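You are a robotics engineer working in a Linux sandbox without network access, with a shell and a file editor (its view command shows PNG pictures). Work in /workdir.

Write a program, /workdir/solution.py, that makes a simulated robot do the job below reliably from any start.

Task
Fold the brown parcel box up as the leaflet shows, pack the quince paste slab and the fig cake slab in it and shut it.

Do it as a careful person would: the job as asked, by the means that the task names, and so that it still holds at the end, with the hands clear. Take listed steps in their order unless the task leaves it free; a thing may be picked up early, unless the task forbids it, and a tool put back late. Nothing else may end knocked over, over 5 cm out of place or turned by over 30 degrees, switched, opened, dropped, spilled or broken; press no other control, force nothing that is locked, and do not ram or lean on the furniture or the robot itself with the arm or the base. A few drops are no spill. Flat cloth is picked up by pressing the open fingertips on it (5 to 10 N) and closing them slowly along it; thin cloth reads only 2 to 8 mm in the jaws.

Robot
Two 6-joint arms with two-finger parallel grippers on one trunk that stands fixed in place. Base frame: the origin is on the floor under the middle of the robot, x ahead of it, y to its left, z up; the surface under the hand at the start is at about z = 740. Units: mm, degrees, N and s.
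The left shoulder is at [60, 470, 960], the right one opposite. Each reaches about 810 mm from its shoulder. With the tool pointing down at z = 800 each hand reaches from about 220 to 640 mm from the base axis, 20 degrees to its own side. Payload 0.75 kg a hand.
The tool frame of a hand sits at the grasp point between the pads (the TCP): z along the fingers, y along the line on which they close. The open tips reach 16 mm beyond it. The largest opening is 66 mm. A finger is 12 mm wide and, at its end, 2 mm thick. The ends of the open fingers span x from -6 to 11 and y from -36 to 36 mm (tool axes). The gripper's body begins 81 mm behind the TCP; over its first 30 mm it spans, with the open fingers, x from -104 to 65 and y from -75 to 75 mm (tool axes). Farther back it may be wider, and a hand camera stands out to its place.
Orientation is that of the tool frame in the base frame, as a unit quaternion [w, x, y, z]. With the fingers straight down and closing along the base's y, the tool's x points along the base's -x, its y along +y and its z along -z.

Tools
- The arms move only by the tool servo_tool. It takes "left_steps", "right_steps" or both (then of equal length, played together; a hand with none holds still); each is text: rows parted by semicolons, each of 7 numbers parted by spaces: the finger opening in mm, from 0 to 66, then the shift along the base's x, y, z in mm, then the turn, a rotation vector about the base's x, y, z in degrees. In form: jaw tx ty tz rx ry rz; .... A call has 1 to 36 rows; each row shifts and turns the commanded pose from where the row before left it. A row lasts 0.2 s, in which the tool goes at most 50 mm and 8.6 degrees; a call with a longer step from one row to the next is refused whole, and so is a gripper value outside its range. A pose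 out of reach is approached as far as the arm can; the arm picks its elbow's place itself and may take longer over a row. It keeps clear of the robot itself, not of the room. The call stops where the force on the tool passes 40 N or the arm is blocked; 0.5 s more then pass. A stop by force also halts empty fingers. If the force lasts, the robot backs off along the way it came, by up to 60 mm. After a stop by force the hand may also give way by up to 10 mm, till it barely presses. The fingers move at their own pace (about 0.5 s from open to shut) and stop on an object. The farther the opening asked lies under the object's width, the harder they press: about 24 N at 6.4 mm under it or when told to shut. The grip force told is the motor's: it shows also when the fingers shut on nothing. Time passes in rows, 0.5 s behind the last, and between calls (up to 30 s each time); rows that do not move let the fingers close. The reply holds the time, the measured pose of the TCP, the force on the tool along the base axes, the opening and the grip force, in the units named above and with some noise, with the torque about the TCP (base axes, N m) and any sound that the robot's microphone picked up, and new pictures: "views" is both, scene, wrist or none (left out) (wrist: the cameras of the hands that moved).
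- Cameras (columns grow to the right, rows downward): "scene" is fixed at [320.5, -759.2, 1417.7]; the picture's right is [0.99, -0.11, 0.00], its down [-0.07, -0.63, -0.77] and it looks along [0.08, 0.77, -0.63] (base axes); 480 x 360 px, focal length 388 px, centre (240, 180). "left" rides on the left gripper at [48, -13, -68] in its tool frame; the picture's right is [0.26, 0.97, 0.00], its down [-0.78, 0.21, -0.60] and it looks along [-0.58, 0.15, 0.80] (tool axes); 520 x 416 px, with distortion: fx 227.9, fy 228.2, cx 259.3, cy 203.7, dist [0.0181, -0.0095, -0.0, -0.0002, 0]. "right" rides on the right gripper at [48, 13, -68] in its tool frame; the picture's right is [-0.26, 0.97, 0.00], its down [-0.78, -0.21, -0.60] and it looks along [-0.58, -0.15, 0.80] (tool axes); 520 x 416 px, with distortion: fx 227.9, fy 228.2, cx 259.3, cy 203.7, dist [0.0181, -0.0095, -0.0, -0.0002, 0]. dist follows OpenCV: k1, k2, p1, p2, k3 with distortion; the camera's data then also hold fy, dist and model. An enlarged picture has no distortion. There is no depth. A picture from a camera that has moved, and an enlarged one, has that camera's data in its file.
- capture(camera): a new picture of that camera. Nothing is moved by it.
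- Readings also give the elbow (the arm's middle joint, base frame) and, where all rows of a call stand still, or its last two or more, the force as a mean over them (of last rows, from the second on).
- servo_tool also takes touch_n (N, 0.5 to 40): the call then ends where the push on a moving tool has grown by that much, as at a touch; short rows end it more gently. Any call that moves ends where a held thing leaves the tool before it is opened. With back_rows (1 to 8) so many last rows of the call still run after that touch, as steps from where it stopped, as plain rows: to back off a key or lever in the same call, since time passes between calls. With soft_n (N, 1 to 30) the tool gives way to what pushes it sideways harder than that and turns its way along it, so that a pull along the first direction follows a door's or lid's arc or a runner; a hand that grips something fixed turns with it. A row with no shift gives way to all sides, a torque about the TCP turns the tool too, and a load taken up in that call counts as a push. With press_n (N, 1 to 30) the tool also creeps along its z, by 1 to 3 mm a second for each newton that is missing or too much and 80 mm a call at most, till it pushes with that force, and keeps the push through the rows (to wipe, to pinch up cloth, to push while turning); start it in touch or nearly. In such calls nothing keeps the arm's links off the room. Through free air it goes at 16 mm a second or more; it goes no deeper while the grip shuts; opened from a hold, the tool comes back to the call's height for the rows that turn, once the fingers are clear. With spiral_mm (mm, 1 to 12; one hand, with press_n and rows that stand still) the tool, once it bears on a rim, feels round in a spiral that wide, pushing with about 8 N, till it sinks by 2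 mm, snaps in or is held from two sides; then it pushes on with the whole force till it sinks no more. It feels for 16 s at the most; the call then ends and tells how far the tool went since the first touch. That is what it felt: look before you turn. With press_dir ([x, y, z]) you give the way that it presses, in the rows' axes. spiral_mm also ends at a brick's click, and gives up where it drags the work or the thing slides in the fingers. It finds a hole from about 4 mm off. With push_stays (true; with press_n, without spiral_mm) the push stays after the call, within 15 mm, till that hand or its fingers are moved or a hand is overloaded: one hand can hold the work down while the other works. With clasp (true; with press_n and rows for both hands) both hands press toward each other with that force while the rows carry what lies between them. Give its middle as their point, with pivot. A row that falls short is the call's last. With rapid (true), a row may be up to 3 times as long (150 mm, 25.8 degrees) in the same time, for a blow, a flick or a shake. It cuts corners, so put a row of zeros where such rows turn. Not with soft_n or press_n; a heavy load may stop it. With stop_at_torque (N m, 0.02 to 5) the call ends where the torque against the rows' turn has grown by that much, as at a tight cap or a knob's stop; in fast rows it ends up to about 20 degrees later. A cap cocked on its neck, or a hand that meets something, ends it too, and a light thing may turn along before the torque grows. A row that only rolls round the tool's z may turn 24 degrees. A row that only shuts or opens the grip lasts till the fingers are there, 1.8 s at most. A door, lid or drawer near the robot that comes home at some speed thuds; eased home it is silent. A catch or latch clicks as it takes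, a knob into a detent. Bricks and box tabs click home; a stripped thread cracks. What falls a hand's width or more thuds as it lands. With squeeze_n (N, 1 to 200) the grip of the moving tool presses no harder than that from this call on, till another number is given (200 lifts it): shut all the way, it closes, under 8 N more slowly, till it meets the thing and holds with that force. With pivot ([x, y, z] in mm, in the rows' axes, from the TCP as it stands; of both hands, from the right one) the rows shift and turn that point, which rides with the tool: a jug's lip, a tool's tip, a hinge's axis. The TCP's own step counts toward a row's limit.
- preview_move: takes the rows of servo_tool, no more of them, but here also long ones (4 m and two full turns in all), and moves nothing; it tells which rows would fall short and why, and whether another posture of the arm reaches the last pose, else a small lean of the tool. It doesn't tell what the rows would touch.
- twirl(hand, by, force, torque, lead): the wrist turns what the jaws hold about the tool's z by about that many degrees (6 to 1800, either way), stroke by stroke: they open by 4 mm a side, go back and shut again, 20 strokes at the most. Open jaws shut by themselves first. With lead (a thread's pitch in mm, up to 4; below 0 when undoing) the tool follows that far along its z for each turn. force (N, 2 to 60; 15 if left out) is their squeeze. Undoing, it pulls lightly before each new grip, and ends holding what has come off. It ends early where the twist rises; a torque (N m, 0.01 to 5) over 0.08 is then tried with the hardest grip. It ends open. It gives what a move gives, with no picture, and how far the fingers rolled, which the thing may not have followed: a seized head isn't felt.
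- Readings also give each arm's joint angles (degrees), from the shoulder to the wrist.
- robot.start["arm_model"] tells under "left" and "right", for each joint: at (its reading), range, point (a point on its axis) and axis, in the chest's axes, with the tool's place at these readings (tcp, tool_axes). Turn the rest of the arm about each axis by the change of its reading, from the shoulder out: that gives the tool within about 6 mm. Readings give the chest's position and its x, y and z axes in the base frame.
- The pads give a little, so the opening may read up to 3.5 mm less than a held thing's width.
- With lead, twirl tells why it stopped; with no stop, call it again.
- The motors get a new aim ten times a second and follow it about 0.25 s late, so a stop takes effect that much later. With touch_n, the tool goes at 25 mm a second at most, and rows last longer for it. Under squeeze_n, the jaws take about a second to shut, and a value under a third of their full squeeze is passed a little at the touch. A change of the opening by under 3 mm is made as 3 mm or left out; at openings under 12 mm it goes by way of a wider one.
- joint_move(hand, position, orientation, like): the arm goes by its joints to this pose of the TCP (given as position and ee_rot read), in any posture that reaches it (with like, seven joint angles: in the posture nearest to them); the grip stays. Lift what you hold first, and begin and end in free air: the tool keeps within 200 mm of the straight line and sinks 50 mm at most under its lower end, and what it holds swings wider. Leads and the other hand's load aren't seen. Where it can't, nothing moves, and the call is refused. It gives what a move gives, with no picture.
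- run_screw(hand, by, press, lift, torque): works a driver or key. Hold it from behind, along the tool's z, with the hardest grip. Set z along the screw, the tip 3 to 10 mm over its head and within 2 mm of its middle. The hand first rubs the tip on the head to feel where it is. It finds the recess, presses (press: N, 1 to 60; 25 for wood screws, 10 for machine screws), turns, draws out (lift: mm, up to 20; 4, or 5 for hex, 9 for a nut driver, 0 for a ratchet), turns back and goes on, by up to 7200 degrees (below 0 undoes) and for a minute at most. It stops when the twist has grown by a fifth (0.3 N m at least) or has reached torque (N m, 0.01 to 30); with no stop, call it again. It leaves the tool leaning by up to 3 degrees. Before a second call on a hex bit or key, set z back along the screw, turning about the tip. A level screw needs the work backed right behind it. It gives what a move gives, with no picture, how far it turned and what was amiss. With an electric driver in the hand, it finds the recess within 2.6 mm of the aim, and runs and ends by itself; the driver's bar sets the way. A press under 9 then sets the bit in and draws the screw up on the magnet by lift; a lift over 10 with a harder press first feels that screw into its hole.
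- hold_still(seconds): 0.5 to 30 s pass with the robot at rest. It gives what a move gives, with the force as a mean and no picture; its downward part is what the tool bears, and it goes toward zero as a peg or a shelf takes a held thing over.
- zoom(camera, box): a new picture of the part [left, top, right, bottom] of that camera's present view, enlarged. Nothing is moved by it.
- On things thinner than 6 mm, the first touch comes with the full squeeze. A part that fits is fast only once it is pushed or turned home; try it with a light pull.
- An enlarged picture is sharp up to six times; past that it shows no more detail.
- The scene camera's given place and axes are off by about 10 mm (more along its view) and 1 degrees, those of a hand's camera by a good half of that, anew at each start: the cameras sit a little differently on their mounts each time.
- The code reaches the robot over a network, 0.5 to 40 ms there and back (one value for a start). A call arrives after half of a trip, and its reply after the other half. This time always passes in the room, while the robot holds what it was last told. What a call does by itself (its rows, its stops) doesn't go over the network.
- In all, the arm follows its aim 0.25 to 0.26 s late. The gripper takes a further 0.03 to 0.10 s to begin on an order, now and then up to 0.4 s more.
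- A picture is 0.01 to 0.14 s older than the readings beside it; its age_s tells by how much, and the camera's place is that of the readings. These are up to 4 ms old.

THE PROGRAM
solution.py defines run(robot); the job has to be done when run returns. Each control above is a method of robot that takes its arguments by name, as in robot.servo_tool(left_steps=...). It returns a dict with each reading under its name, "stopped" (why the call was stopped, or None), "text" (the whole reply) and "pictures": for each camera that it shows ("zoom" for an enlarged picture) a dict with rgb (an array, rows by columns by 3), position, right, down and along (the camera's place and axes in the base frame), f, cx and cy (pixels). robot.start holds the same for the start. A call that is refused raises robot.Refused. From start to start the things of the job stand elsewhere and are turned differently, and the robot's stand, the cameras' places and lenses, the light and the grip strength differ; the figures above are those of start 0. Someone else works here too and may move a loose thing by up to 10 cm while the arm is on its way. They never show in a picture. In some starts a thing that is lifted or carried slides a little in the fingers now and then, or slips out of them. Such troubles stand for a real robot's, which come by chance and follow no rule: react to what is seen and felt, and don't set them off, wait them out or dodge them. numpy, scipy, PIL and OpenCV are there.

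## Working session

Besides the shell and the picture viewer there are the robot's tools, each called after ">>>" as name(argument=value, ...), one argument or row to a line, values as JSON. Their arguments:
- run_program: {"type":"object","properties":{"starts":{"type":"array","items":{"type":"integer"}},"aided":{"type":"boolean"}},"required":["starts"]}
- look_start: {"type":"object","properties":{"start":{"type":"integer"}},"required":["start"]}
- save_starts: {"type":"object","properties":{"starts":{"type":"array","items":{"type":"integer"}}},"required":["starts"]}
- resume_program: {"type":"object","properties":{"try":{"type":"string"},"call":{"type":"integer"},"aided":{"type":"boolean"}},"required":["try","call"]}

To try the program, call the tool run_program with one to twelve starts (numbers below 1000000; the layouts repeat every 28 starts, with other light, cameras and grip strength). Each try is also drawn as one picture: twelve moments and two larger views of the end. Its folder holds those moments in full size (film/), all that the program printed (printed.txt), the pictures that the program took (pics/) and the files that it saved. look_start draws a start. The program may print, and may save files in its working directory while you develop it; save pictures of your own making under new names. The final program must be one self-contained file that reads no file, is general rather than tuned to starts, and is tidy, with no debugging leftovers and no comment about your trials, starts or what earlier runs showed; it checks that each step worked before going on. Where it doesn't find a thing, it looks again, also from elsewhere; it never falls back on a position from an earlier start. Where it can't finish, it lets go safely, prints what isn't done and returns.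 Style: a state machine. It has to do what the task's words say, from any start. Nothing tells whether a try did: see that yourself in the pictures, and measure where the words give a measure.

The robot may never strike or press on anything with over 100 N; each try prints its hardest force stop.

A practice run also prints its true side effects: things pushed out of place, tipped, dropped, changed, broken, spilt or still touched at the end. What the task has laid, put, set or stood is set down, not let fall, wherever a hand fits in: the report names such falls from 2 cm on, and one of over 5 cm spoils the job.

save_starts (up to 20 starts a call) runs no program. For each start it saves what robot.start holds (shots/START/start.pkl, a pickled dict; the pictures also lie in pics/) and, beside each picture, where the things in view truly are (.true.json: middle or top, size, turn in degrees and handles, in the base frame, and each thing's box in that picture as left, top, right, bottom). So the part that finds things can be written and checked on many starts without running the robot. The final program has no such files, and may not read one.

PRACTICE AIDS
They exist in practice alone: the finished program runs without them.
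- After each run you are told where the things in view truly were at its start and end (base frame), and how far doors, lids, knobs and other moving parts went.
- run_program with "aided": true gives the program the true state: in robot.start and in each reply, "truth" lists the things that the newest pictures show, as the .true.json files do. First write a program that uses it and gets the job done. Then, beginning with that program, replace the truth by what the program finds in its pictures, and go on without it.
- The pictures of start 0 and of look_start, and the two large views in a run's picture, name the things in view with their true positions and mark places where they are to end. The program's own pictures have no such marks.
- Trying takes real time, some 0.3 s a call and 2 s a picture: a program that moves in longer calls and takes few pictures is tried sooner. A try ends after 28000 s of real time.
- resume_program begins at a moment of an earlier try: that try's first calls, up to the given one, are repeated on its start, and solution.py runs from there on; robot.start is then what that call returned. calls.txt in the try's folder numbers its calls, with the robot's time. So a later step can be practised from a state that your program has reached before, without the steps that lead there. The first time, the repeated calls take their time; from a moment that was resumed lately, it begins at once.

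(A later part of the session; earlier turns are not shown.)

```bash
cd /workdir && python3 tools/summ.py 105 29 'fig cake slab packed' 'wings' 'flap' 'lid shut' | cut -c1-260 | head -150
```

```text
== #307 t=525 fig cake slab packed 1
   slab {'fig cake slab': array([420.1, -411.5, 150 ])} [420.0, -411.0, 750.0] -30.0
#313 gripped [4.4 1.4 0.5] [-4 -2 3] [4 -4 -0] 44.0 T[344,0,741 y0 t0] lbe=90 lfe=90
   MOVED fig [422 -409 750] [423 -407 767] -30.0 0
   MOVED fig [423 -407 767] [325 -234 766] 0.0 1
   in hand [-3.1 -0.1 0 ] 179.6252670288086
   MOVED fig [325 -234 766] [347 -38 826] 0.0 2
   MOVED fig [347 -38 826] [342 -39 767] 0.0 1
#321 down [0.5 0.8 1.1] [-5 -9 5] [3 -4 0] 44.0 T[348,0,741 y1 t0] rfe=90
   lies [354.3 -35.1 179.4] {'quince paste slab', 'fig cake slab'} [353.0, -37.0, 753.0]
  look#327 669 x=347.7/348.0 y=-0.2/0.0 yaw=1.2/1.0 lfe=92.3/89.7~2 lbe=85.4 rfe=92.3/89.5~2
== #327 t=557 wings in 1
#332 pinched [1.2 -2 1.4] [-6 6 1] [-6 -6 1] 2.0 T[348,0,741 y1 t0] lbe=90
#333 pinched [0.7 1.5 1.7] [-6 -6 1] [-6 6 1] 2.0 T[348,0,741 y1 t0]
#335 twisted [2.4 1.4 1.7] [-5 12 1] [-5 -4 2] 2.4 T[349,1,742 y1 t0] lw=126
#338 twisted [0.9 2 2.9] [-4 -11 3] [3 -4 -4] 2.4 T[348,2,741 y0 t0] lfe=90 lw=59 rw=124
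#343 pushed [1.9 0.5 -1.7] [-6 8 0] [4 4 -1] 10.4 T[350,-1,741 y0 t0] front=90 lw=166 rfe=90 rw=59
#347 pushed [2.5 -2.3 -2 ] [-6 -8 -0] [-4 6 0] 11.2 T[351,2,741 y1 t0] rw=162
#349 crimped [1.5 1.6 -1.8] [-7 9 1] [-6 -10 1] 6.4 T[351,2,741 y1 t0] lw=172 rw=172
#350 crimped [2.8 -3.1 -1.8] [-6 -10 1] [-7 9 1] 5.6 T[351,2,741 y1 t0]
  look#355 609 x=352.2/352.0 y=2.5/2.0 yaw=1.0/1.0 lfe=92.4/89.7~2 lbe=85.2/89.5 lw=92.0/100.8~2 rfe=92.4/89.5~2 rw=91.8/90.7~2
== #355 t=608 flap bent 1
   MOVED box [352 2 741] [337 -124 741] -90.0 0
   MOVED qui [360 36 753] [346 -91 753] 0.0 0
   MOVED fig [355 -34 753] [340 -160 753] -2.0 0
  look#362 562 x=343.5/343.0 y=-122.5/-123.0 yaw=2.9/3.0 lt=81.0/93.1~2 li=98.0/86.3~2 lw=92.1/100.8~2 rt=81.1/91.6~2 ri=98.0/87.7~2
#369 pinched [0.2 1 -0.3] [8 9 1] [-0 -3 19] 2.0 T[343,-122,741 y3 t0] lbe=90 lfe=90 li=85 lt=95 lw=101 rt=92
#372 level T[343,-122,741 y3 t0] flap=76 lid=2 ri=88 l:e[-0.9 0.1 -0.9]F[1 -6 19] r:e[-1.6 3 8.9]F[-0 4 5]
#374 round T[343,-122,741 y3 t0] flap=115 lid=-1 l:e[-0.8 0.1 -0.9]F[1 -3 19] r:e[2.5 2 19.4]F[-3 -3 6]
  look#380 541 x=341.2/341.0 y=-119.8/-120.0 yaw=3.6/4.0 flap=62.0/47.6~2 lt=81.0/93.9~2 li=98.0/85.4~2 lfe=92.5~2 lbe=84.7/89.5 lw=91.9/100.8~2 rt=81.1/91.6~2 ri=98.0/87.8~2
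== #380 t=660 lid shut 1
#384 fork T[352,-118,741 y3 t0] flap=115 lbe=90 li=85 lt=94 lw=101 lid=12 ri=88 rt=92 l:e[-0.2 -0 -0 ]F[6 -8 2] r:e[-4.9 0.6 -7.6]F[3 7 9]
#386 60 T[350,-125,741 y4 t0] back=91 flap=104 lid=70 rfe=90 l:e[-0.2 -0.1 0 ]F[6 -9 2] r:e[-1.9 -6.9 -12 ]F[3 -1 4]
#388 pressed T[347,-125,741 y4 t0] flap=97 lid=81 l:e[-0.2 -0.1 0 ]F[6 -9 1] r:e[8.8 -4.2 11.1]F[-1 -9 38]
NOTE#389 stopped in row 1 (right hand): the force on the tool passed its limit at 41 N (the reading []
HITCH stopped in row 1 (right hand): the force on the tool passed its limit at 41 N (the readings are from after the stop); the commanded pose is now the measured one
  look#394 751 x=346.9/347.0 y=-124.4/-125.0 yaw=4.4/4.0 flap=94.6/96.9 lt=81.0/93.9~2 li=98.0/85.5~2 lbe=84.1/89.5 lw=91.9/100.5~2 rt=80.8/91.6~2 ri=98.0/87.8~2 rfe=92.5/89.5~2
== #394 t=681 lid shut 2
NOTE#396 stopped in row 18 (right hand): the force on the tool passed its limit at 43 N (the readin []
HITCH stopped in row 18 (right hand): the force on the tool passed its limit at 43 N (the readings are from after the stop); the commanded pose is now the measured one
  look#401 714 x=347.4/347.0 y=-124.1/-125.0 yaw=4.3/4.0 flap=98.5/95.3~2 lt=81.0/93.9~2 li=98.0/85.5~2 lw=91.8/100.5~2 rt=80.8/91.6~2 ri=98.0/87.8~2
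== #401 t=697 lid shut 3
#404 pressed T[347,-125,741 y4 t0] back=85 flap=91 li=86 lt=94 lw=100 lid=87 rfe=90 ri=88 rt=92 l:e[0 0 -0.1]F[-0 1 2] r:e[5.5 -2.6 11.4]F[0 -6 38]
  look#409 733 x=347.6/347.0 y=-123.8/-124.0 yaw=4.3/4.0 back=89.9/89.0 lid=83.0/82.9 flap=96.0/95.2~2 lt=81.0/93.9~2 li=98.0/85.5~2 lw=91.7/100.5~2 rt=80.6/91.6~2 ri=98.0/87.8~2 rfe=92.8/89.5~2
== #409 t=712 lid shut 4
```

```bash
cd /workdir && wc -l src/*.py && cat src/f_job.py
```

```text
   59 src/a_math.py
   79 src/b_box.py
  263 src/c_vision.py
  230 src/d_arms.py
  103 src/dev.py
  244 src/e_work.py
  487 src/f_job.py
   55 src/g_run.py
 1520 total
# ---------------------------------------------------------------- the steps of the job

SURVEY = (((-50, 150, 250), (0, 0, 0)), ((-10, 150, 150), (0, 20, 0)), ((50, 160, 120), (20, 38, 0)),
          ((30, 150, 120), (10, 25, 50)), ((60, 150, 140), (0, 0, 95)), ((60, 150, 150), (-22, 0, 45)),
          ((0, 150, 150), (0, 10, -40)), ((-30, 190, CLEAR), (0, 0, 10)))
LOOKOUTS = ((380, 350), (280, 330), (480, 260), (290, 470), (460, 480), (320, 130))

# Places for the box. Flat, it has to stay clear of the leaflet; its front wall can only rise and be got at away from
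# the robot; and the flap stands so high that it has to be near the right shoulder.
NEAR, ROCKING, FAR, MIDDLE, RIGHT = (305, 0), (330, 0), (380, 0), (345, 0), (342, -125)
ASIDE = ((420, 410), (400, 470), (470, 480))


class Job(Bench):
    def survey(self):
        """Look at the flat blank from several sides and calibrate the arms and cameras on it."""
        rig = self.rig
        self.box = box = search_blank([rig.view(camera) for camera in (*HANDS, 'scene')])
        if box is None:
            self.travel({h: (np.array([400, SIDE[h] * 150, TABLE + 300]), lean(h), 66) for h in HANDS}, CLEAR)
            raise Hitch('the flat box is not to be seen')
        views = []
        for (dx, dy, z), angles in SURVEY:
            spots = {h: np.array([max(box['x'], 310) + dx, box['y'] + SIDE[h] * dy, TABLE + z]) for h in HANDS}
            rig.move({h: [(spots[h], lean(h, *angles), 66), STILL, STILL] for h in HANDS}, mm=40, deg=7.5, free=True, views='wrist')
            views += [rig.view(h, rig.reply['pictures'][h]) for h in HANDS]
        views.append(rig.close_view(self.at(50, 0, 50), 330))
        for first in (True, False):
            seen = [v for v in views if fit_box(climb(box, [v]) if first else box, [v], {}, [(15, 4)], (30, 24, 16, 10, 6, 4, 3))[2] > 60]
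            if len(seen) < 10:
                raise Hitch('too few pictures show the flat box')
            box, misfit = rig.calibrate(box, seen)
            log('calibrated', len(seen), round(misfit, 2), *(np.r_[h.offset, h.mount] for h in self.hands.values()), rig.scene_shift)  # DEV
            views = [rig.place(v) for v in views]
        self.box, self.calibrated = box, misfit < 1.5
        self.note_slabs(views[:-1])

    # ---- the slabs

    def seek(self, slab):
        """Look for a slab over both sides of the table."""
        self.slabs.pop(slab, None)
        for x, y in LOOKOUTS:
            self.travel({h: (np.array([x, SIDE[h] * y, TABLE + CLEAR]), lean(h), 66) for h in HANDS}, CLEAR)
            self.note_slabs([self.rig.view(h) for h in HANDS])
            if slab in self.slabs:
                return
        raise Hitch(f'the {slab} is not to be seen')

    def lies_aside(self, slab):
        if slab not in self.slabs:
            return False
        x, y, _ = self.slabs[slab]
        return len(self.locked) == 2 or 345 < x < 510 and abs(y) > 345

    def slab_grip(self, name, slab, tilt):
        """Pose that takes a slab across its width, with the wrist spun as near to its packing pose as it can be."""
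        x, y, yaw = self.slabs[slab]
        shoulder = self.hands[name].arm.points[0]
        most = min(200, 162 + SIDE[name] * np.degrees(np.arctan2(shoulder[1] - y, x - shoulder[0])))
        spin = most - (most + SIDE[name] * yaw) % 180
        return np.array([x, y, TABLE + 8]), rotv(UP * SIDE[name] * (180 - spin)) @ lean(name, tilt, 0, 180)

    def pick_up(self, slab, tilt):
        """Take a slab gently; the hand looks at it again from close above before it goes down. Returns the hand."""
        if slab not in self.slabs:
            self.seek(slab)
        name = HANDS[int(self.slabs[slab][1] < 0)]
        for _ in range(3):
            spot, R = self.slab_grip(name, slab, tilt)
            self.travel({name: (spot + 45 * UP, R, 66)}, 0)
            seen = find_slabs(self.rig.view(name))
            log('   slab', seen, TRUTH.get(slab, {}).get('centre'), TRUTH.get(slab, {}).get('yaw'))  # DEV
            if slab not in seen:
                self.seek(slab)
                raise Hitch(f'the {slab} is not where it was')
            shift, self.slabs[slab] = seen[slab] - self.slabs[slab], seen[slab]
            if np.hypot(*shift[:2]) < 8 and abs(sind(shift[2])) < 0.1:
                break
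        spot, R = spot + np.r_[shift[:2], 0], rotv(UP * ((shift[2] + 90) % 180 - 90)) @ R
        self.rig.move({name: [(spot + 25 * UP, R), (spot + 8 * UP,), STILL]}, mm=10, free=True)
        self.rig.move({name: [(spot, R), STILL]}, mm=4)
        self.rig.move({name: [(None, None, 0), STILL, STILL]}, squeeze_n=4)
        peek(self, name, 'gripped')  # DEV
        self.check_grip(name, slab)
        return name

    def check_grip(self, name, slab):
        if not 38 < self.hands[name].opening < 54:
            del self.slabs[slab]
            raise Hitch(f'the {slab} is not in the fingers')

    def set_down(self, name, slab, spot, R):
        hand = self.hands[name]
        self.rig.move({name: [(spot + 8 * UP, R), STILL]}, mm=4, free=True)
        self.check_grip(name, slab)
        self.rig.move({name: [(spot, R, None, -1.5 * UP), STILL]}, mm=4)
        peek(self, name, 'down')  # DEV
        self.rig.move({name: [(None, None, min(66, hand.opening + 12), SLACK), STILL, STILL, (spot + 95 * UP,), STILL]}, mm=20)
        del self.slabs[slab]
        self.note_slabs([self.rig.view(name)])
        log('   lies', self.slabs.get(slab), self.packed, TRUTH.get(slab, {}).get('centre'))  # DEV

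    def put_aside(self, slab):
        """Carry a slab, low over the table, out of the room that the box and the hands need."""
        if slab not in self.slabs:
            return self.seek(slab)
        name = self.pick_up(slab, 0)
        hand, card = self.hands[name], to_room(placed(self.box), EDGE_PANEL, np.c_[EDGE_AT, np.zeros(len(EDGE_AT))])
        spots = [np.array([x, SIDE[name] * y, hand.tip[2]]) for x, y in ASIDE]
        spot, R = max(spots, key=lambda p: min(85, np.linalg.norm(card - p, axis=1).min())), lean(name, 0, 0, 150)
        self.rig.move({name: [(hand.aim + 16 * UP,), STILL]}, mm=8, free=True)
        self.rig.move({name: self.way_to(name, spot + 16 * UP, R, 0, 0)}, mm=25, deg=7, free=True)
        self.set_down(name, slab, spot, R)

    def pack(self, slab):
        """Lower a slab into its hand's half of the box, with the hand leaning away from the lid, and set it down
        toward the back wall, so that the flap finds room in front of it."""
        self.bring(MIDDLE, 30, 8)
        name = self.pick_up(slab, -14)
        rig, hand, s, R = self.rig, self.hands[name], SIDE[name], self.lean(name, -14, 0, 180)
        ground = hand.tip[2] - TABLE
        beside, over_wall = self.at(-10, s * 230, ground), [self.at(-20, s * v, 92) for v in (165, 37)]
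        rig.move({name: [(hand.aim + 16 * UP,), STILL]}, mm=8, free=True)
        rig.move({name: self.way_to(name, beside + 18 * UP, R, 0, 0)}, mm=25, deg=7, free=True)
        self.check_grip(name, slab)
        seen = find_slabs(rig.view(name), hand.tip[2] - TABLE - ground).get(slab, hand.tip)
        off_centre = np.r_[seen[:2] - hand.tip[:2], 0]
        log('   in hand', off_centre, seen[2])  # DEV
        middle = self.at(2, s * (58 - hand.opening / 2), ground + CARD) - off_centre
        try:
            rig.move({name: [*((spot - off_centre,) for spot in over_wall), (middle + 80 * UP,), STILL]}, mm=25, free=True)
            self.check_grip(name, slab)
            rig.move({name: [(middle + 16 * UP, R), STILL]}, mm=15, free=True)
            self.set_down(name, slab, middle + 9 * self.axes[:, 0], R)
        finally:
            if hand.holds:
                rig.move({name: [(spot, R, 0, SLACK) for spot in (*over_wall[::-1], beside + 18 * UP)]}, mm=25, free=True)
                self.set_down(name, slab, beside, R)

    # ---- the end walls and their ears

    def bring(self, place, slack=8, turn=4):
        """Slide the box under both hands till it lies square to the robot at that place."""
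        for leeway in (1, 1, 1.5, 2):
            if self.angle('base') > 3:
                self.tip(0)
            off = abs(self.box['x'] - place[0]) / slack, abs(self.box['y'] - place[1]) / slack / 2, abs(self.box['yaw']) / turn
            if max(off) < leeway:
                return
            self.drag(place)
            self.look()
        raise Hitch('the box does not slide into place')

    def wall_top(self, name, height=0):
        """Pose with both fingertips hooked over the top of that hand's side wall."""
        return self.at(-12, SIDE[name] * 87, 72 + height), self.lean(name, 0, 56, -90), 66

    def drag(self, place):
        u = np.sign(self.box['yaw']) * np.clip(250 - self.box['x'] + 125 * abs(sind(self.box['yaw'])), 0, 40)

        def spot(name, height=0):
            if self.locked:
                return self.wall_top(name, height)
            return self.at(SIDE[name] * u, SIDE[name] * (125 - abs(u) / 3), CARD + 0.5 + height), self.lean(name, 0, 3, 15), 0

        self.travel({h: spot(h, 14) for h in HANDS})
        ways = {h: [spot(h), (None, None, None, -13 * UP), STILL] for h in HANDS}
        ends = {h: spot(h)[0] for h in HANDS}
        for _ in self.sliding(place, 8):
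            for h in HANDS:
                pull, ends[h] = spot(h)[0] - ends[h], spot(h)[0]
                ways[h].append((*spot(h), 4.5 * pull / max(np.linalg.norm(pull), 1) - 13 * UP))
        self.rig.move({h: way + [STILL] for h, way in ways.items()}, mm=6)

    def fold_back_ear(self, name):
        """Fold a back ear flat onto the back wall, so that it springs back to stand upright."""
        s, ear = SIDE[name], name + ' back ear'
        self.bring(NEAR, 12)
        self.hold(OTHER[name], 84, -s * 35, self.lean(OTHER[name], 0, 28, 0))
        fold = Fold(self.at(84, s * 95, CARD / 2), self.axes @ [0, -s, 0], 52, 160)
        if self.angle(ear) < 14:
            self.scoop(name, fold, self.lean(name, 0, 8, 0), 52)
        self.fold_over(name, fold, self.lean(name, 0, 25, 0), max(20, self.angle(ear)), 169)

    def ear_grip(self, name, angle, tilt, spin):
        """Pose that pinches a back ear near its tip, with the back wall at that angle to the table."""
        ear = name + ' back ear'
        tip, _ = self.on_panel(ear, 76 + spin / 18, SIDE[name] * 134, CARD / 2, base=0, back=angle, **{ear: 90})
        return tip, self.lean(name, tilt, 0, spin)

    def crease_back(self):
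        """Turn the back wall up by both its ears, as far as the wrists can follow, and ease it back to rest."""
        self.bring(NEAR if self.angle('back') < 15 else ROCKING, 25, 8)
        start = self.angle('back')
        peak = min(94, start + 68)
        rest = sprung_back(peak - 4) + 3

        def grips(angle, load=0.0):
            return {h: (*self.ear_grip(h, angle, 22 - (angle - start), 0), None, -load * UP) for h in HANDS}

        self.pinch(grips(start), 36, 45)
        up = [grips(a, np.interp(a, [start, start + 8, peak], [0, 2, 6])) for a in np.linspace(start, peak, 17)[1:]]
        self.rig.move({h: [step[h] for step in up] + [STILL] for h in HANDS})
        peek(self, 'left', 'raised')  # DEV
        down = [grips(peak + part * (rest - peak), 6 - 5 * part) for part in self.sliding(ROCKING, 12)]
        self.rig.move({h: [step[h] for step in down] + [STILL] for h in HANDS})
        self.rig.move({h: [(None, None, 36), STILL, STILL, (tip - 70 * R[:, 2], R, None, SLACK)]
                       for h, (tip, R, *_) in grips(rest).items()})

    def tip(self, angle):
        """Rock the box on its back crease, onto its floor (angle 0) or onto its back wall, with one finger."""
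        panel, u = ('back', 108) if angle else ('base', 5)
        way = [self.on_panel(panel, u, 0, CARD + 2, base=a)[0] for a in np.linspace(self.angle('base'), angle, 8)]
        R = self.lean('right', 0, 22, 0)
        self.travel({'right': (way[0] + 15 * UP, R, 0)}, 190)
        self.rig.move({'right': [(spot, R) for spot in way] + [STILL]}, mm=5)
        self.box['base'] = angle
        self.look()

    def crease_front(self):
        """Rock the box back, so that the front wall sticks up into the air. Pinch the wall there, bring the floor down
        by it and turn it upright against the table."""
        if self.angle('base') < 20:
            self.bring(ROCKING, 10)
            self.tip(self.angle('back'))
        tipped, start = self.angle('base'), self.angle('front')
        if tipped < 20:
            raise Hitch('the box has not stayed on its back wall')

        def grip(base, front, play=0):
            spot, _ = self.on_panel('front', -86, 26, CARD / 2, base=base, front=front)
            return spot, self.lean('left', max(-35, base + front + play - 90), 4, 90), None, -play / 2.5 * UP

        self.pinch({'left': grip(tipped, start)}, 38, 50, 170)
        way = [grip((1 - part) * tipped, start + part * (100 - start), 12 * part) for part in np.linspace(0, 1, 19)[1:]]
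        self.rig.move({'left': way + [STILL]})
        peek(self, 'left', 'turned')  # DEV
        self.box.update(x=FAR[0], y=FAR[1], yaw=0, base=0)
        self.rig.move({'left': [grip(0, a, (a - 45) / 5) for a in range(90, 59, -5)] + [(None, None, 66), STILL, STILL]}, mm=8)
        peek(self, 'left', 'eased')  # DEV
        spot, R, *_ = grip(0, 60)
        self.rig.move({'left': [(spot - 50 * R[:, 2], R, 66, SLACK)]}, mm=15)

    def stand_front(self):
        """Fold the front wall down over the floor, so far that it springs back to stand nearly upright."""
        self.bring(FAR, 18)
        self.hold('right', 33, -17, self.lean('right', 7, 20, -90), 18, 140)
        fold = Fold(self.at(-56.5, 35, CARD / 2), self.axes[:, 0], 64.9, 400)
        self.fold_over('left', fold, self.lean('left', -12, 22, 90), self.angle('front'), 146)

    def fold_front_ears(self):
        self.bring(FAR, 30, 8)
        tilt, folds = max(-17, self.angle('front') - 90), {}
        for h, s in SIDE.items():
            crease, R = self.on_panel('front', -90, s * 95, CARD / 2)
            folds[h] = Fold(crease, self.axes @ [0, -s, 0], 39, 160, R[:, 2])
        self.fold_tabs('front ear', folds, {h: self.lean(h, tilt, 0, -90) for h in HANDS},
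                       {h: self.lean(h, tilt + 5, 15, -90) for h in HANDS}, 130)

    # ---- the side walls

    def front_grip(self, name, tipped):
        """Pose that pinches the front wall upright, with the box tipped back by that angle."""
        front = max(86 - tipped, self.angle('front'))
        tip, _ = self.on_panel('front', -95, -SIDE[name] * 20, CARD / 2, base=tipped, front=front)
        return tip, self.lean(name, min(10, tipped + front - 89), 18, -90)

    def wall_grip(self, name, tipped):
        """Pose that pinches that hand's finished side wall, with the box tipped toward it by about that angle."""
        heel, Q = self.at(0, SIDE[name] * 99.7, 0), rotv(self.axes[:, 0] * SIDE[name] * (4 - tipped))
        return heel + Q @ (self.at(-18, SIDE[name] * 95, 20) - heel), Q @ self.lean(name, -4, 0, 180)

    def take_hold(self, name, grip):
        """Pinch the box by that grip, slide it to the middle of the table and hold it down there."""
        spot, R = grip(name, self.angle('base'))
        self.pinch({name: (spot, R)}, 60, 45 if grip == self.front_grip else 65)
        down = grip(name, 2)
        self.box.update(x=MIDDLE[0], y=MIDDLE[1], yaw=0, base=0)
        self.rig.move({name: [down, grip(name, 2), (*grip(name, 0), None, -9 * UP), STILL]}, mm=8, deg=3)
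        rest = self.angle('front')
        self.look('front', hands=[OTHER[name]])
        self.box['front'] = rest

    def crease_side(self, name, grip):
        """The other hand tips the box up by its grip, so that a finger gets under the flat side, and holds it
        down while the finger pushes the side nearly upright."""
        s, other = SIDE[name], OTHER[name]
        rest = self.hands[other].aim, self.hands[other].R

        def hold_down():
            peek(self, name, 'under')  # DEV
            self.rig.move({other: [rest, (None, None, None, -9 * UP), STILL]}, mm=8, deg=3)

        (low, R), (high, Q) = grip(other, 0), grip(other, 13)
        self.rig.move({other: [(None, None, None, SLACK), (rest[0] + high - low, Q @ R.T @ rest[1]), STILL]}, mm=8, deg=3)
        fold = Fold(self.at(-30, s * 98.2, CARD / 2), self.axes @ [0, -s, 0], 136.4, 230)
        self.fold_over(name, fold, self.lean(name, 0, 33, 0), 8, 92, once_under=hold_down)
        self.look(name + ' outer', 'front', hands=[name])
        if self.angle(name + ' outer') < 20:
            raise Hitch(f'the {name} side has not come up')

    def raise_back(self, name):
        """Take the box over from the other hand by a back ear, and hold the back wall upright by that ear."""
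        start = self.angle('back')

        def grip(angle):
            tip, R = self.ear_grip(name, angle, np.interp(angle, [start, 88], [18, -20]), 180)
            return tip, R, None, -np.interp(angle, [start, 88], [1, 12]) * UP

        self.pinch({name: grip(start)}, 36, 45, 140)
        self.stand_back([OTHER[name]])
        self.rig.move({name: [grip(a) for a in np.linspace(start, 88, 14)[1:]] + [STILL]})
        self.box.update(back=60, front=70)
        aim = 88
        for _ in range(4):
            self.look('back', 'front', hands=[OTHER[name]])
            if 81 < self.angle('back') < 91:
                return
            aim += np.clip(86 - self.angle('back'), -10, 12)
            self.rig.move({name: [grip(aim), STILL, STILL]}, mm=2)
        raise Hitch('the back wall does not come upright')

    def brace(self, name):
        """Lay a finger across that hand's front ear and draw the front wall up by it, till the other finger lands on
        the back ear. The two ears then form an arch with the hand as its keystone."""
        s, R, start = SIDE[name], self.lean(name, -12, 50, -102.5), self.angle('front')

        def place(angle):
            return self.on_panel(name + ' front ear', -109.7, s * 136.3, CARD / 2, front=angle)[0] + self.axes @ [23.5, -s * 17.5, 0]

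        def push(angle):
            return self.axes @ rotv([0, angle - 52, 0]) @ [(angle - start) / 10, 0, -10]

        self.travel({name: (place(start) + 15 * UP, R, 18)})
        way = [(place(a), R, None, push(a)) for a in np.linspace(start, 87, 8)]
        self.rig.move({name: [(place(start), R), *way, (None, None, None, -20 * UP), STILL]}, mm=5)
        self.box['front'] = 86

    def fork(self, name, v, z, tilt, jaw, finger=1):
        """Pose astride a side wall, by the place of the outer fingertip (finger 1) or the inner one (-1)."""
        s = SIDE[name]
        R = self.lean(name, 0, tilt, np.interp(tilt, [12, 25], [180, np.interp(v, [140, 235], [166, 140])]))
        return self.at(-18, s * v, z) + finger * astride(self.axes @ [0, -s, 0], R, jaw), R, jaw

    def side_edge(self, name):
        """Distance and angle of a side's free edge from the crease of its outer wall."""
        s = SIDE[name]
        _, v, z = self.axes.T @ (self.on_panel(name + ' inner', 0, s * 231.8, CARD / 2)[0] - self.at(0, s * 98.2, CARD / 2))
        return np.hypot(v, z), np.degrees(np.arctan2(z, s * v))

    def roll_side(self, name):
        """Push a side up and over its ears with the inner finger; the outer one keeps the outer wall upright."""
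        rig, hand, (length, start) = self.rig, self.hands[name], self.side_edge(name)

        def under_edge(a, gap=0, height=0):
            depth, jaw = np.interp(a, [start, 85], [14, 20]), np.interp(a, [start, 85], [24, 66])
            return self.fork(name, 100.7 + length * cosd(a) + gap, 1.5 + length * sind(a) - depth + height, 28, jaw, -1)

        def between(outer, inner):
            v, z = np.subtract(inner, outer)
            return self.fork(name, *outer, np.degrees(np.arctan2(z, -v)), min(66, np.hypot(v, z)))

        self.travel({name: under_edge(start, 20, 10)}, 150)
        rig.move({name: [under_edge(start, 15)] + [under_edge(a) for a in np.linspace(start, 90, 8)] + [STILL]}, mm=15)
        peek(self, name, 'upright')  # DEV
        over = (((132, 78), (74, 109)), ((114, 61), (56, 92)), ((99, 54), (51, 80)))
        rig.move({name: [between(*tips) for tips in over] + [STILL]}, mm=8)
        peek(self, name, 'broken')  # DEV
        down = (((99.5, 38), (50, 57)), ((99.7, 29), (58, 40)), ((99.7, 23), (68, 30)), ((99.7, 17), (72, 19)), ((99.7, 9), (71, 9)))
        rig.move({name: [between(*tips) for tips in down] + [STILL]}, mm=5, deg=3, free=True)
        peek(self, name, 'down')  # DEV
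        wall = hand.tip - astride(self.axes @ [0, -SIDE[name], 0], hand.axes, hand.opening - 9)
        rig.move({name: [(wall, self.lean(name, 0, 3, 180), 0), STILL, STILL]}, mm=5, squeeze_n=200)
        peek(self, name, 'pinch')  # DEV

    def lock_side(self, name):
        """From the pinch on a rolled side, press down and lean the outer finger on its top till the tabs click in."""
        s, tip, R = SIDE[name], self.hands[name].tip, self.lean(name, 0, 0, 180)
        corner = np.r_[tip[:2], TABLE + 67] + self.axes @ [0, s * 4.5, 0]
        for tilt in (0, 6, 10, 14, 18):
            Q = rotv(self.axes[:, 0] * s * tilt)
            spot = corner + Q @ (tip - corner - self.axes @ [0, s * max(0, tilt - 5) * 0.48, 0])
            self.rig.move({name: [(spot, Q @ R, 0, -14 * UP), STILL]}, deg=2)
            peek(self, name, f'tilt {tilt}')  # DEV
            if 'click' in self.rig.reply.get('heard', ''):
                self.box.update({name + ' outer': 90, name + ' top': 81, name + ' inner': 98, 'front': 88, 'back': 88})
                return self.locked.add(name)
        raise Hitch(f'the {name} tabs have not clicked in')

    def close_left(self):
        self.take_hold('right', self.front_grip)
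        if self.angle('left outer') < 20:
            self.crease_side('left', self.front_grip)
        self.raise_back('left')
        self.brace('right')
        self.box['left outer'] -= 12
        self.look('left outer', 'front', 'back', hands=['left'])
        if not 78 < self.angle('back') < 93:
            raise Hitch('the back wall has not stayed upright')
        self.roll_side('left')
        self.lock_side('left')
        self.let_go(['left'])

    def close_right(self):
        self.take_hold('left', self.wall_grip)
        if self.angle('right outer') < 20:
            self.crease_side('right', self.wall_grip)
        self.roll_side('right')
        self.lock_side('right')
        self.let_go(['right'])

    # ---- the lid

    def lid_angle(self):
        """How far the lid leans forward from upright."""
        return self.angle('back') + self.angle('lid') - 90

    def fold_wings(self):
        self.bring(MIDDLE, 20, 8)
        folds, poses = {}, {h: self.lean(h, -self.lid_angle(), 30, 90) for h in HANDS}
        for h, s in SIDE.items():
            crease, R = self.on_panel('lid', 188, s * 87.2, CARD / 2)
            folds[h] = Fold(crease, self.axes @ [0, -s, 0], 40, 250, R[:, 2])
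        self.fold_tabs('wing', folds, poses, poses, 125)

    def flap_fold(self, lid):
        crease, R = self.on_panel('lid', 231.4, 15, CARD / 2, lid=lid + 90 - self.angle('back'))
        return Fold(crease, -R[:, 0], 44, 420, R[:, 2])

    def bend_flap(self):
        """With the left hand holding the box down, pinch the flap and swing it level; then the upper finger pushes
        it on round. It keeps enough spring to hold the lid shut by bearing on the front wall."""
        self.bring(RIGHT, 14)
        rig, start = self.rig, self.lid_angle()
        fold = self.flap_fold(start)

        def grip(a):
            return fold.at(a), self.lean('right', -start - 0.88 * a, 0, 90)

        def finger(a, gap=0):
            R = self.lean('right', -start - np.interp(a, [90, 140], [76, 60]), 0, 90)
            return fold.at(a, side=1) + astride(fold.inward, R, 26) - gap * R[:, 2], R, 26

        self.travel({'left': self.wall_top('left', 12)})
        rig.move({'left': [self.wall_top('left'), (None, None, None, -17 * UP), STILL]}, mm=5)
        self.pinch({'right': grip(self.angle('flap'))}, 40, 35, CLEAR)
        rig.move({'right': [grip(a) for a in np.linspace(self.angle('flap'), 88, 15)] + [STILL]})
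        snap(self, 'level')  # DEV
        rig.move({'right': [finger(a) for a in np.linspace(92, 140, 11)] + [STILL]})
        snap(self, 'round')  # DEV
        self.box['flap'] = FLAP_REST
        rig.move({'right': [finger(a) for a in np.linspace(135, 70, 8)] + [finger(70, 40)]})

    def shut_lid(self):
        """One finger brings the lid down, the other keeps the flap bent in till it is behind the front wall."""
        if self.lid_angle() < 15:
            self.bring(RIGHT, 25, 8)
        rig, start = self.rig, self.lid_angle()

        def fork(lid, flap=115, away=0):
            fold, tilt = self.flap_fold(lid), np.interp(lid, [0, 60], [10, -36])
            R, front = self.lean('right', tilt, 0, 90), fold.at(flap, 37, 1)
            jaw = ((front - fold.crease) @ fold.up + CARD / 2) / cosd(lid + tilt) + np.interp(flap, [106, 115], [16, 0])
            return front - astride(fold.up, R, jaw) - away * R[:, 2], R, jaw, (70 - flap) / 7 * UP

        def press(lid, force):
            stage = lid if start < 58 else 90
            tilt, jaw = np.interp(stage, [62, 84], [-36, 2]), np.interp(stage, [70, 78], [38, 66])
            R, spot = self.lean('right', tilt, 0, 90), self.on_panel('lid', 201, 15, 0, lid=lid + 90 - self.angle('back'))[0]
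            return spot + astride(-self.axes[:, 0], R, jaw), R, jaw, -force * UP

        if start < 58:
            self.travel({'right': fork(start, 70, 35)}, 238)
            rig.move({'right': [fork(start, 70, 10), STILL]}, mm=8, free=True)
            rig.move({'right': [fork(start, a) for a in range(70, 116, 9)] + [STILL]}, mm=8)
            snap(self, 'fork')  # DEV
            rig.move({'right': [fork(a) for a in np.linspace(start, 60, 13)] + [STILL]})
            snap(self, '60')  # DEV
        else:
            tip, R, jaw, _ = press(start, 0)
            self.travel({'right': (tip + 20 * UP, R, jaw)}, 160)
        rig.move({'right': [press(a, 6) for a in np.linspace(max(start, 62), 90, 15)] + [press(90, 9), STILL]})
        self.box.update(lid=180 - self.angle('back'), flap=90)
        snap(self, 'pressed')  # DEV
        self.pressed = self.hands['right'].tip[2] < TABLE + 73
```

```bash
cd /workdir && cat src/e_work.py src/g_run.py
```

```text
# ---------------------------------------------------------------- working on card

STILL = (None,)
SLACK = np.zeros(3)
OTHER = {'left': 'right', 'right': 'left'}
CLEAR = 250  # fingertips this high over the table pass over everything


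def lean(hand, toward_u=0.0, outward=0.0, spin=0.0):
    """Tool axes pointing down, the wrist leaning ahead and to its own side; at spin 0 the camera faces the robot."""
    s = SIDE[hand]
    back = np.array([sind(toward_u), s * sind(outward), np.sqrt(1 - sind(toward_u) ** 2 - sind(outward) ** 2)])
    return frame(-back, x=[-cosd(spin), s * sind(spin), 0])


def astride(inward, R, jaw=66):
    """From the outer fingertip to the middle between the tips."""
    return jaw / 2 * np.sign(R[:, 1] @ inward) * R[:, 1]


def sprung_back(peak):
    """The angle at which a crease rests after it was bent to the peak."""
    return 0.57 * (peak - 14)


class Fold:
    """A panel that turns about its crease, which yields at that moment (N mm). Flat, it points against inward;
    at 90 degrees it points up."""

    def __init__(self, crease, inward, length, moment, up=UP):
        self.crease, self.inward, self.length, self.moment, self.up = crease, inward, length, moment, up

    def turn(self, angle):
        return rotv(np.cross(self.up, self.inward) * angle)

    def directions(self, angle):
        """Away from the crease, and the way the panel turns."""
        return self.turn(angle) @ -self.inward, self.turn(angle) @ self.up

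    def at(self, angle, radius=None, side=0):
        """Point in the panel (side 0) or on its outer face (side 1), at its edge unless a radius is given."""
        radial, onward = self.directions(angle)
        return self.crease + (self.length if radius is None else radius) * radial - side * CARD / 2 * onward

    def push(self, angle, turning, pressing):
        """Push at the edge; its parts round the crease and toward it are shares of what makes the crease yield."""
        radial, onward = self.directions(angle)
        return self.moment / self.length * (turning * onward - pressing * radial)


class Bench:
    """The rig, the things as they were last seen, and the moves that all the steps of the job are made of."""

    def __init__(self, robot):
        self.rig = Rig(robot)
        self.hands = self.rig.hands
        self.box, self.slabs = None, {}
        self.calibrated, self.locked, self.packed, self.pressed = False, set(), set(), False

    @property
    def axes(self):
        return rotv([0, 0, self.box['yaw']])

    def at(self, u, v, z):
        return self.axes @ [u, v, z] + [self.box['x'], self.box['y'], TABLE]

    def angle(self, name):
        return self.box.get(name, 0)

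    def on_panel(self, name, u, v, z, **angles):
        """Room place of a point of the flat blank, and the panel's turn, with some creases at other angles."""
        R, t = placed({**self.box, **angles})[name]
        return R @ [u, v, z] + t, R

    def lean(self, name, *angles):
        return self.axes @ lean(name, *angles)

    def sliding(self, place, steps):
        """Move the box's model step by step till it lies square at that place; yields the share of the way gone."""
        start = dict(self.box)
        for part in np.linspace(0, 1, steps + 1)[1:]:
            self.box.update({key: start[key] + part * (end - start[key]) for key, end in zip(('x', 'y', 'yaw'), (*place, 0))})
            yield part

    def look(self, *moved, hands=HANDS):
        """Stand back and update the box and the slabs; moved names the creases that may be far from their last angles."""
        for _ in range(2):
            self.stand_back(hands, aslant='lid' in moved)
            before = self.at(0, 0, 0)
            views = [self.rig.view(name) for name in hands] + [self.rig.close_view(self.at(50, 0, 50), 330)]
            self.box, spread, count = track_box(self.box, views, moved)
            report(self, views, spread, count)  # DEV
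            self.note_slabs(views[:-1])
            if np.linalg.norm(self.at(0, 0, 0) - before) < 40:
                break

    def note_slabs(self, views):
        for view in views:
            for slab, place in find_slabs(view).items():
                u, v, _ = self.axes.T @ (np.r_[place[:2], TABLE] - self.at(0, 0, 0))
                self.slabs[slab] = place
                if len(self.locked) == 2 and abs(u) < 55 and abs(v) < 90:
                    self.packed.add(slab)
                else:
                    self.packed.discard(slab)

    def way_to(self, name, tip, R, jaw, height):
        """Way points up to a height over the table, across, and down to a pose; a long spin goes the way the wrist can."""
        hand = self.hands[name]
        start, end = (np.r_[p[:2], max(p[2], TABLE + height)] for p in (hand.aim, tip))
        first, last = ((np.degrees(np.arctan2(SIDE[name] * Q[1, 0], -Q[0, 0])) + 135) % 360 - 135 for Q in (hand.R, R))
        middle = [((start + end) / 2, lean(name, 0, 10, (first + last) / 2))] if abs(last - first) > 120 else []
        return [(start, None, None, SLACK), *middle, (end, R, jaw), (tip,), STILL]

    def travel(self, poses, height=130):
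        """Take hands through free air to poses (tip, axes, jaw)."""
        self.rig.move({h: self.way_to(h, *pose[:3], height) for h, pose in poses.items()}, mm=40, deg=8, free=True, squeeze_n=200)

    def approach(self, poses, back, height=130):
        """Bring hands to poses along their fingers, from that far back; a halt just short of them takes out the sag."""
        self.travel({h: (tip - back * R[:, 2], R, jaw) for h, (tip, R, jaw) in poses.items()}, height)
        self.rig.move({h: [(tip - 10 * R[:, 2], R), STILL] for h, (tip, R, _) in poses.items()}, mm=15, free=True)
        self.rig.move({h: [pose, STILL] for h, pose in poses.items()}, mm=5)

    def pinch(self, poses, jaw, back, height=130):
        """Take card between the fingers at poses (tip, axes)."""
        self.approach({h: (*pose[:2], jaw) for h, pose in poses.items()}, back, height)
        self.rig.move({h: [(None, None, 0), STILL, STILL] for h in poses})
        for h in poses: peek(self, h, 'pinched')  # DEV
        if not all(self.hands[h].holds for h in poses):
            raise Hitch('the fingers have missed the card')

    def let_go(self, names):
        """Stop pushing. Fingers that hold something open and draw straight back; others lift off."""
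        ways = {}
        for name in names:
            hand = self.hands[name]
            jaw, off = (min(66, hand.opening + 30), -45 * hand.axes[:, 2]) if hand.holds else (None, 25 * UP)
            ways[name] = [(hand.tip, None, None, SLACK), (None, None, jaw), STILL, STILL, (hand.tip + off,)]
        self.rig.move(ways, mm=20)

    def stand_back(self, names=HANDS, aslant=False):
        """Take the hands up and away to where their cameras see the box from above, or aslant from its sides."""
        busy = [h for h in names if self.hands[h].holds or self.hands[h].push.any()]
        if busy:
            self.let_go(busy)
        height, outward = (175, 35) if aslant else (CLEAR, 0)
        posts = {h: np.array([self.box['x'] - 30, self.box['y'] + SIDE[h] * 190, TABLE + height]) for h in names}
        self.travel({h: (post, lean(h, 0, outward, 10), 66) for h, post in posts.items()}, CLEAR)

    def hold(self, name, u, v, R, force=17, height=110):
        """Pin the card to the table with the shut fingertips."""
        spot = self.at(u, v, CARD + 0.5 + 5 * abs(R[2, 0]))
        self.travel({name: (spot + 14 * UP, R, 0)}, height)
        self.rig.move({name: [(spot, R), (None, None, None, -force * UP), STILL]}, mm=5)

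    def work(self, name, way, mm=9, deg=6, **options):
        """Run way points that push on the card. If the other hand pins it, that one meets the level part of the push."""
        path, other = self.hands[name].path(way, mm, deg), self.hands[OTHER[name]]
        ways = {name: path}
        if other.push[2] < -1:
            ways[other.name] = [(None, None, None, np.r_[-0.8 * push[:2], other.push[2]]) for *_, push in path]
        self.rig.move(ways, mm + 1, deg + 1, **options)

    def scoop(self, name, fold, R, peak=46):
        """Give a flat panel a first bend: the outer finger lands beside its edge, presses on the edge and lifts it."""
        shift = astride(fold.inward, R) + (5 * abs(R[2, 0]) - 0.6 - CARD / 2) * UP

        def ramp(height):
            return fold.at(0) + shift - (3.5 + 1.2 * height) * fold.inward + height * UP

        self.travel({name: (ramp(14), R, 66)}, 110)
        self.rig.move({name: [(ramp(7), R), STILL]}, mm=5, free=True)
        self.rig.move({name: [(ramp(2.5), R), STILL]}, mm=5, free=True)
        self.rig.move({name: [(ramp(0), R), (fold.at(0) + shift,)]}, mm=2)
        log('   down', self.axes.T @ (self.hands[name].tip - self.hands[name].aim))  # DEV
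        way = [(fold.at(a) + shift, R, 66, fold.push(a, min(1, a / 8), 1.9)) for a in (0, 2, 4, 8, *range(16, peak + 1, 6))]
        self.work(name, way)
        peek(self, name, 'scooped')  # DEV
        rest = fold.at(sprung_back(peak)) + shift
        self.work(name, [(rest, R, 66, SLACK), (rest - 8 * fold.inward + 10 * UP,)])

    def fold_over(self, name, fold, R, rest, peak, depth=15, once_under=None):
        """Get the outer finger under a bent panel's edge, push the panel round to the peak and ease it back."""
        along, end = R[:, 2], max(rest, sprung_back(peak))
        flush = np.degrees(np.arctan2(-along[2], along @ fold.inward))
        room = 8 + 1.5 * depth * along @ fold.inward
        first = min(depth, (fold.at(rest, side=1)[2] - TABLE - 4) / -along[2] - 5 * abs(R[2, 0]))

        def place(a, load=0.0, gap=0.0, height=0.0):
            deep = np.interp(a, [rest + 15, max(flush, rest + 16)], [first, depth])
            finger = fold.at(a, side=1) + deep * along if a < flush else fold.at(a, fold.length - deep, 1)
            jaw = np.interp(a, [35, 75, 120], [66, 32, 22])
            return finger + astride(fold.inward, R, jaw) - gap * fold.inward + height * UP, R, jaw, fold.push(a, load, load / 2)

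        if np.linalg.norm(self.hands[name].aim - place(rest)[0]) > 45:
            self.travel({name: place(rest, 0, room, 30)}, 110)
        self.rig.move({name: [place(rest, 0, room, 8), STILL]}, free=True)
        self.work(name, [place(rest, 0, room), place(rest)])
        if once_under:
            once_under()
        way = [place(a, min(1, (a - rest) / (0.75 * rest + 14))) for a in (*np.arange(rest + 6, peak - 4, 8), peak)]
        self.work(name, way + [STILL], squeeze_n=10)
        peek(self, name, 'peak')  # DEV
        way = [place(a, (a - end) / (peak - end)) for a in np.linspace(peak, end, 7)[1:]]
        self.work(name, way + [place(end, 0, 8, 20), place(end, 0, 14, 50), STILL], mm=15)

    def fold_tabs(self, tab, folds, grips, forks, peak):
        """Fold in the tabs on both sides of an upright panel. Each is pinched and twisted round while the other hand
        holds the panel still; then one finger pushes it on and crimps it flat against the panel."""
        rig = self.rig

        def grip(name, angle, away=0):
            R = folds[name].turn(angle) @ grips[name]
            return folds[name].at(angle) - away * R[:, 2], R

        def fork(name, angle, gap=0, away=0):
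            fold, R = folds[name], forks[name]
            finger = fold.at(angle, 32, 1) - (4 + gap) * fold.inward
            jaw = 32 * sind(max(angle, 90)) + np.interp(angle, [90, 150], [10, 3.3])
            return finger - jaw / 2 * fold.up - away * R[:, 2], R, jaw + gap / 2

        self.pinch({h: grip(h, self.angle(f'{h} {tab}')) for h in HANDS}, 40, 50)
        for name in HANDS:
            key, hand = f'{name} {tab}', self.hands[name]
            if self.angle(key) < 45:
                rig.move({name: [grip(name, a) for a in np.linspace(self.angle(key), peak, 20)] + [STILL]}, deg=8)
                peek(self, name, 'twisted')  # DEV
                if not hand.holds:
                    raise Hitch(f'the {key} has slipped out')
                self.box[key] = sprung_back(peak) - 5
                rig.move({name: [grip(name, a) for a in np.linspace(peak, self.angle(key), 11)]}, deg=8)
        for name in HANDS:
            off = grip(name, self.angle(f'{name} {tab}'), 50)
            rig.move({name: [(None, None, 30), STILL, STILL, off, fork(name, 45, 16, 55), STILL]}, deg=8, free=True)
            rig.move({name: [fork(name, 45, 16), STILL]}, mm=15, free=True)
            rig.move({name: [fork(name, a) for a in range(45, 165, 7)] + [STILL]}, mm=6)
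            peek(self, name, 'pushed')  # DEV
        rig.move({h: [(*fork(h, 172)[:2], 0), STILL, STILL] for h in HANDS}, squeeze_n=16)
        for h in HANDS: peek(self, h, 'crimped')  # DEV
        self.box.update({f'{h} {tab}': 92 for h in HANDS if 2.8 < self.hands[h].opening < 12})
        rig.move({h: [fork(h, a) for a in range(150, 79, -10)] + [fork(h, 80, 16), fork(h, 80, 16, 60)] for h in HANDS}, squeeze_n=200)


# ---------------------------------------------------------------- the state machine

State = namedtuple('State', 'goal reached work creases tries')


def states(job):
    """The states in their order: what each is to bring about, the test for that, its work, and the creases it moves."""
    def bent(goal, crease, least, work):
        return State(goal, lambda: job.angle(crease) > least, work, [crease], 6)

    def crimped(goal, tab, work):
        return State(goal, lambda: all(job.angle(f'{h} {tab}') > 76 for h in HANDS), work, [], 4)

    return [
        State('box found', lambda: job.calibrated, job.survey, [], 3),
        *(State(slab + ' out of the way', partial(job.lies_aside, slab), partial(job.put_aside, slab), [], 8) for slab in SLABS),
        *(bent(h + ' back ear in', h + ' back ear', 68, partial(job.fold_back_ear, h)) for h in HANDS),
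        bent('back wall creased', 'back', 31, job.crease_back),
        bent('front wall creased', 'front', 30, job.crease_front),
        bent('front wall up', 'front', 60, job.stand_front),
        crimped('front ears in', 'front ear', job.fold_front_ears),
        State('left side locked', lambda: 'left' in job.locked, job.close_left, [], 4),
        State('right side locked', lambda: 'right' in job.locked, job.close_right, [], 4),
        *(State(slab + ' packed', partial(job.packed.__contains__, slab), partial(job.pack, slab), [], 6) for slab in SLABS),
        crimped('wings in', 'wing', job.fold_wings),
        State('flap bent', lambda: job.angle('flap') > 45, job.bend_flap, [], 4),
        State('lid shut', lambda: job.pressed and job.lid_angle() > 80, job.shut_lid, ['lid'], 4),
    ]


def attempt(robot, purpose, work):
    try:
        work()
    except (Hitch, robot.Refused) as hitch:
        print(f'{purpose}: {hitch}')
        log('HITCH', hitch)  # DEV
        return False
    return True


def run(robot):
    """Work on the first state whose goal is not reached, stand back to look at the outcome, and choose again."""
    job = Job(robot)
    machine, tried = states(job), Counter()
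    while ahead := [state for state in machine if not (job.calibrated and state.reached())]:
        state = ahead[0]
        tried[state.goal] += 1
        if tried[state.goal] > state.tries:
            break
        if enter(job, state, tried): return print('DEV STOP', state.goal)  # DEV
        attempt(robot, state.goal, state.work)
        review = partial(job.look, *state.creases)
        if job.calibrated and not any(attempt(robot, 'standing back', review) for _ in range(3)):
            break
    print('Not done: ' + ', '.join(state.goal for state in ahead) if ahead else 'The box is folded, packed and shut.')
```

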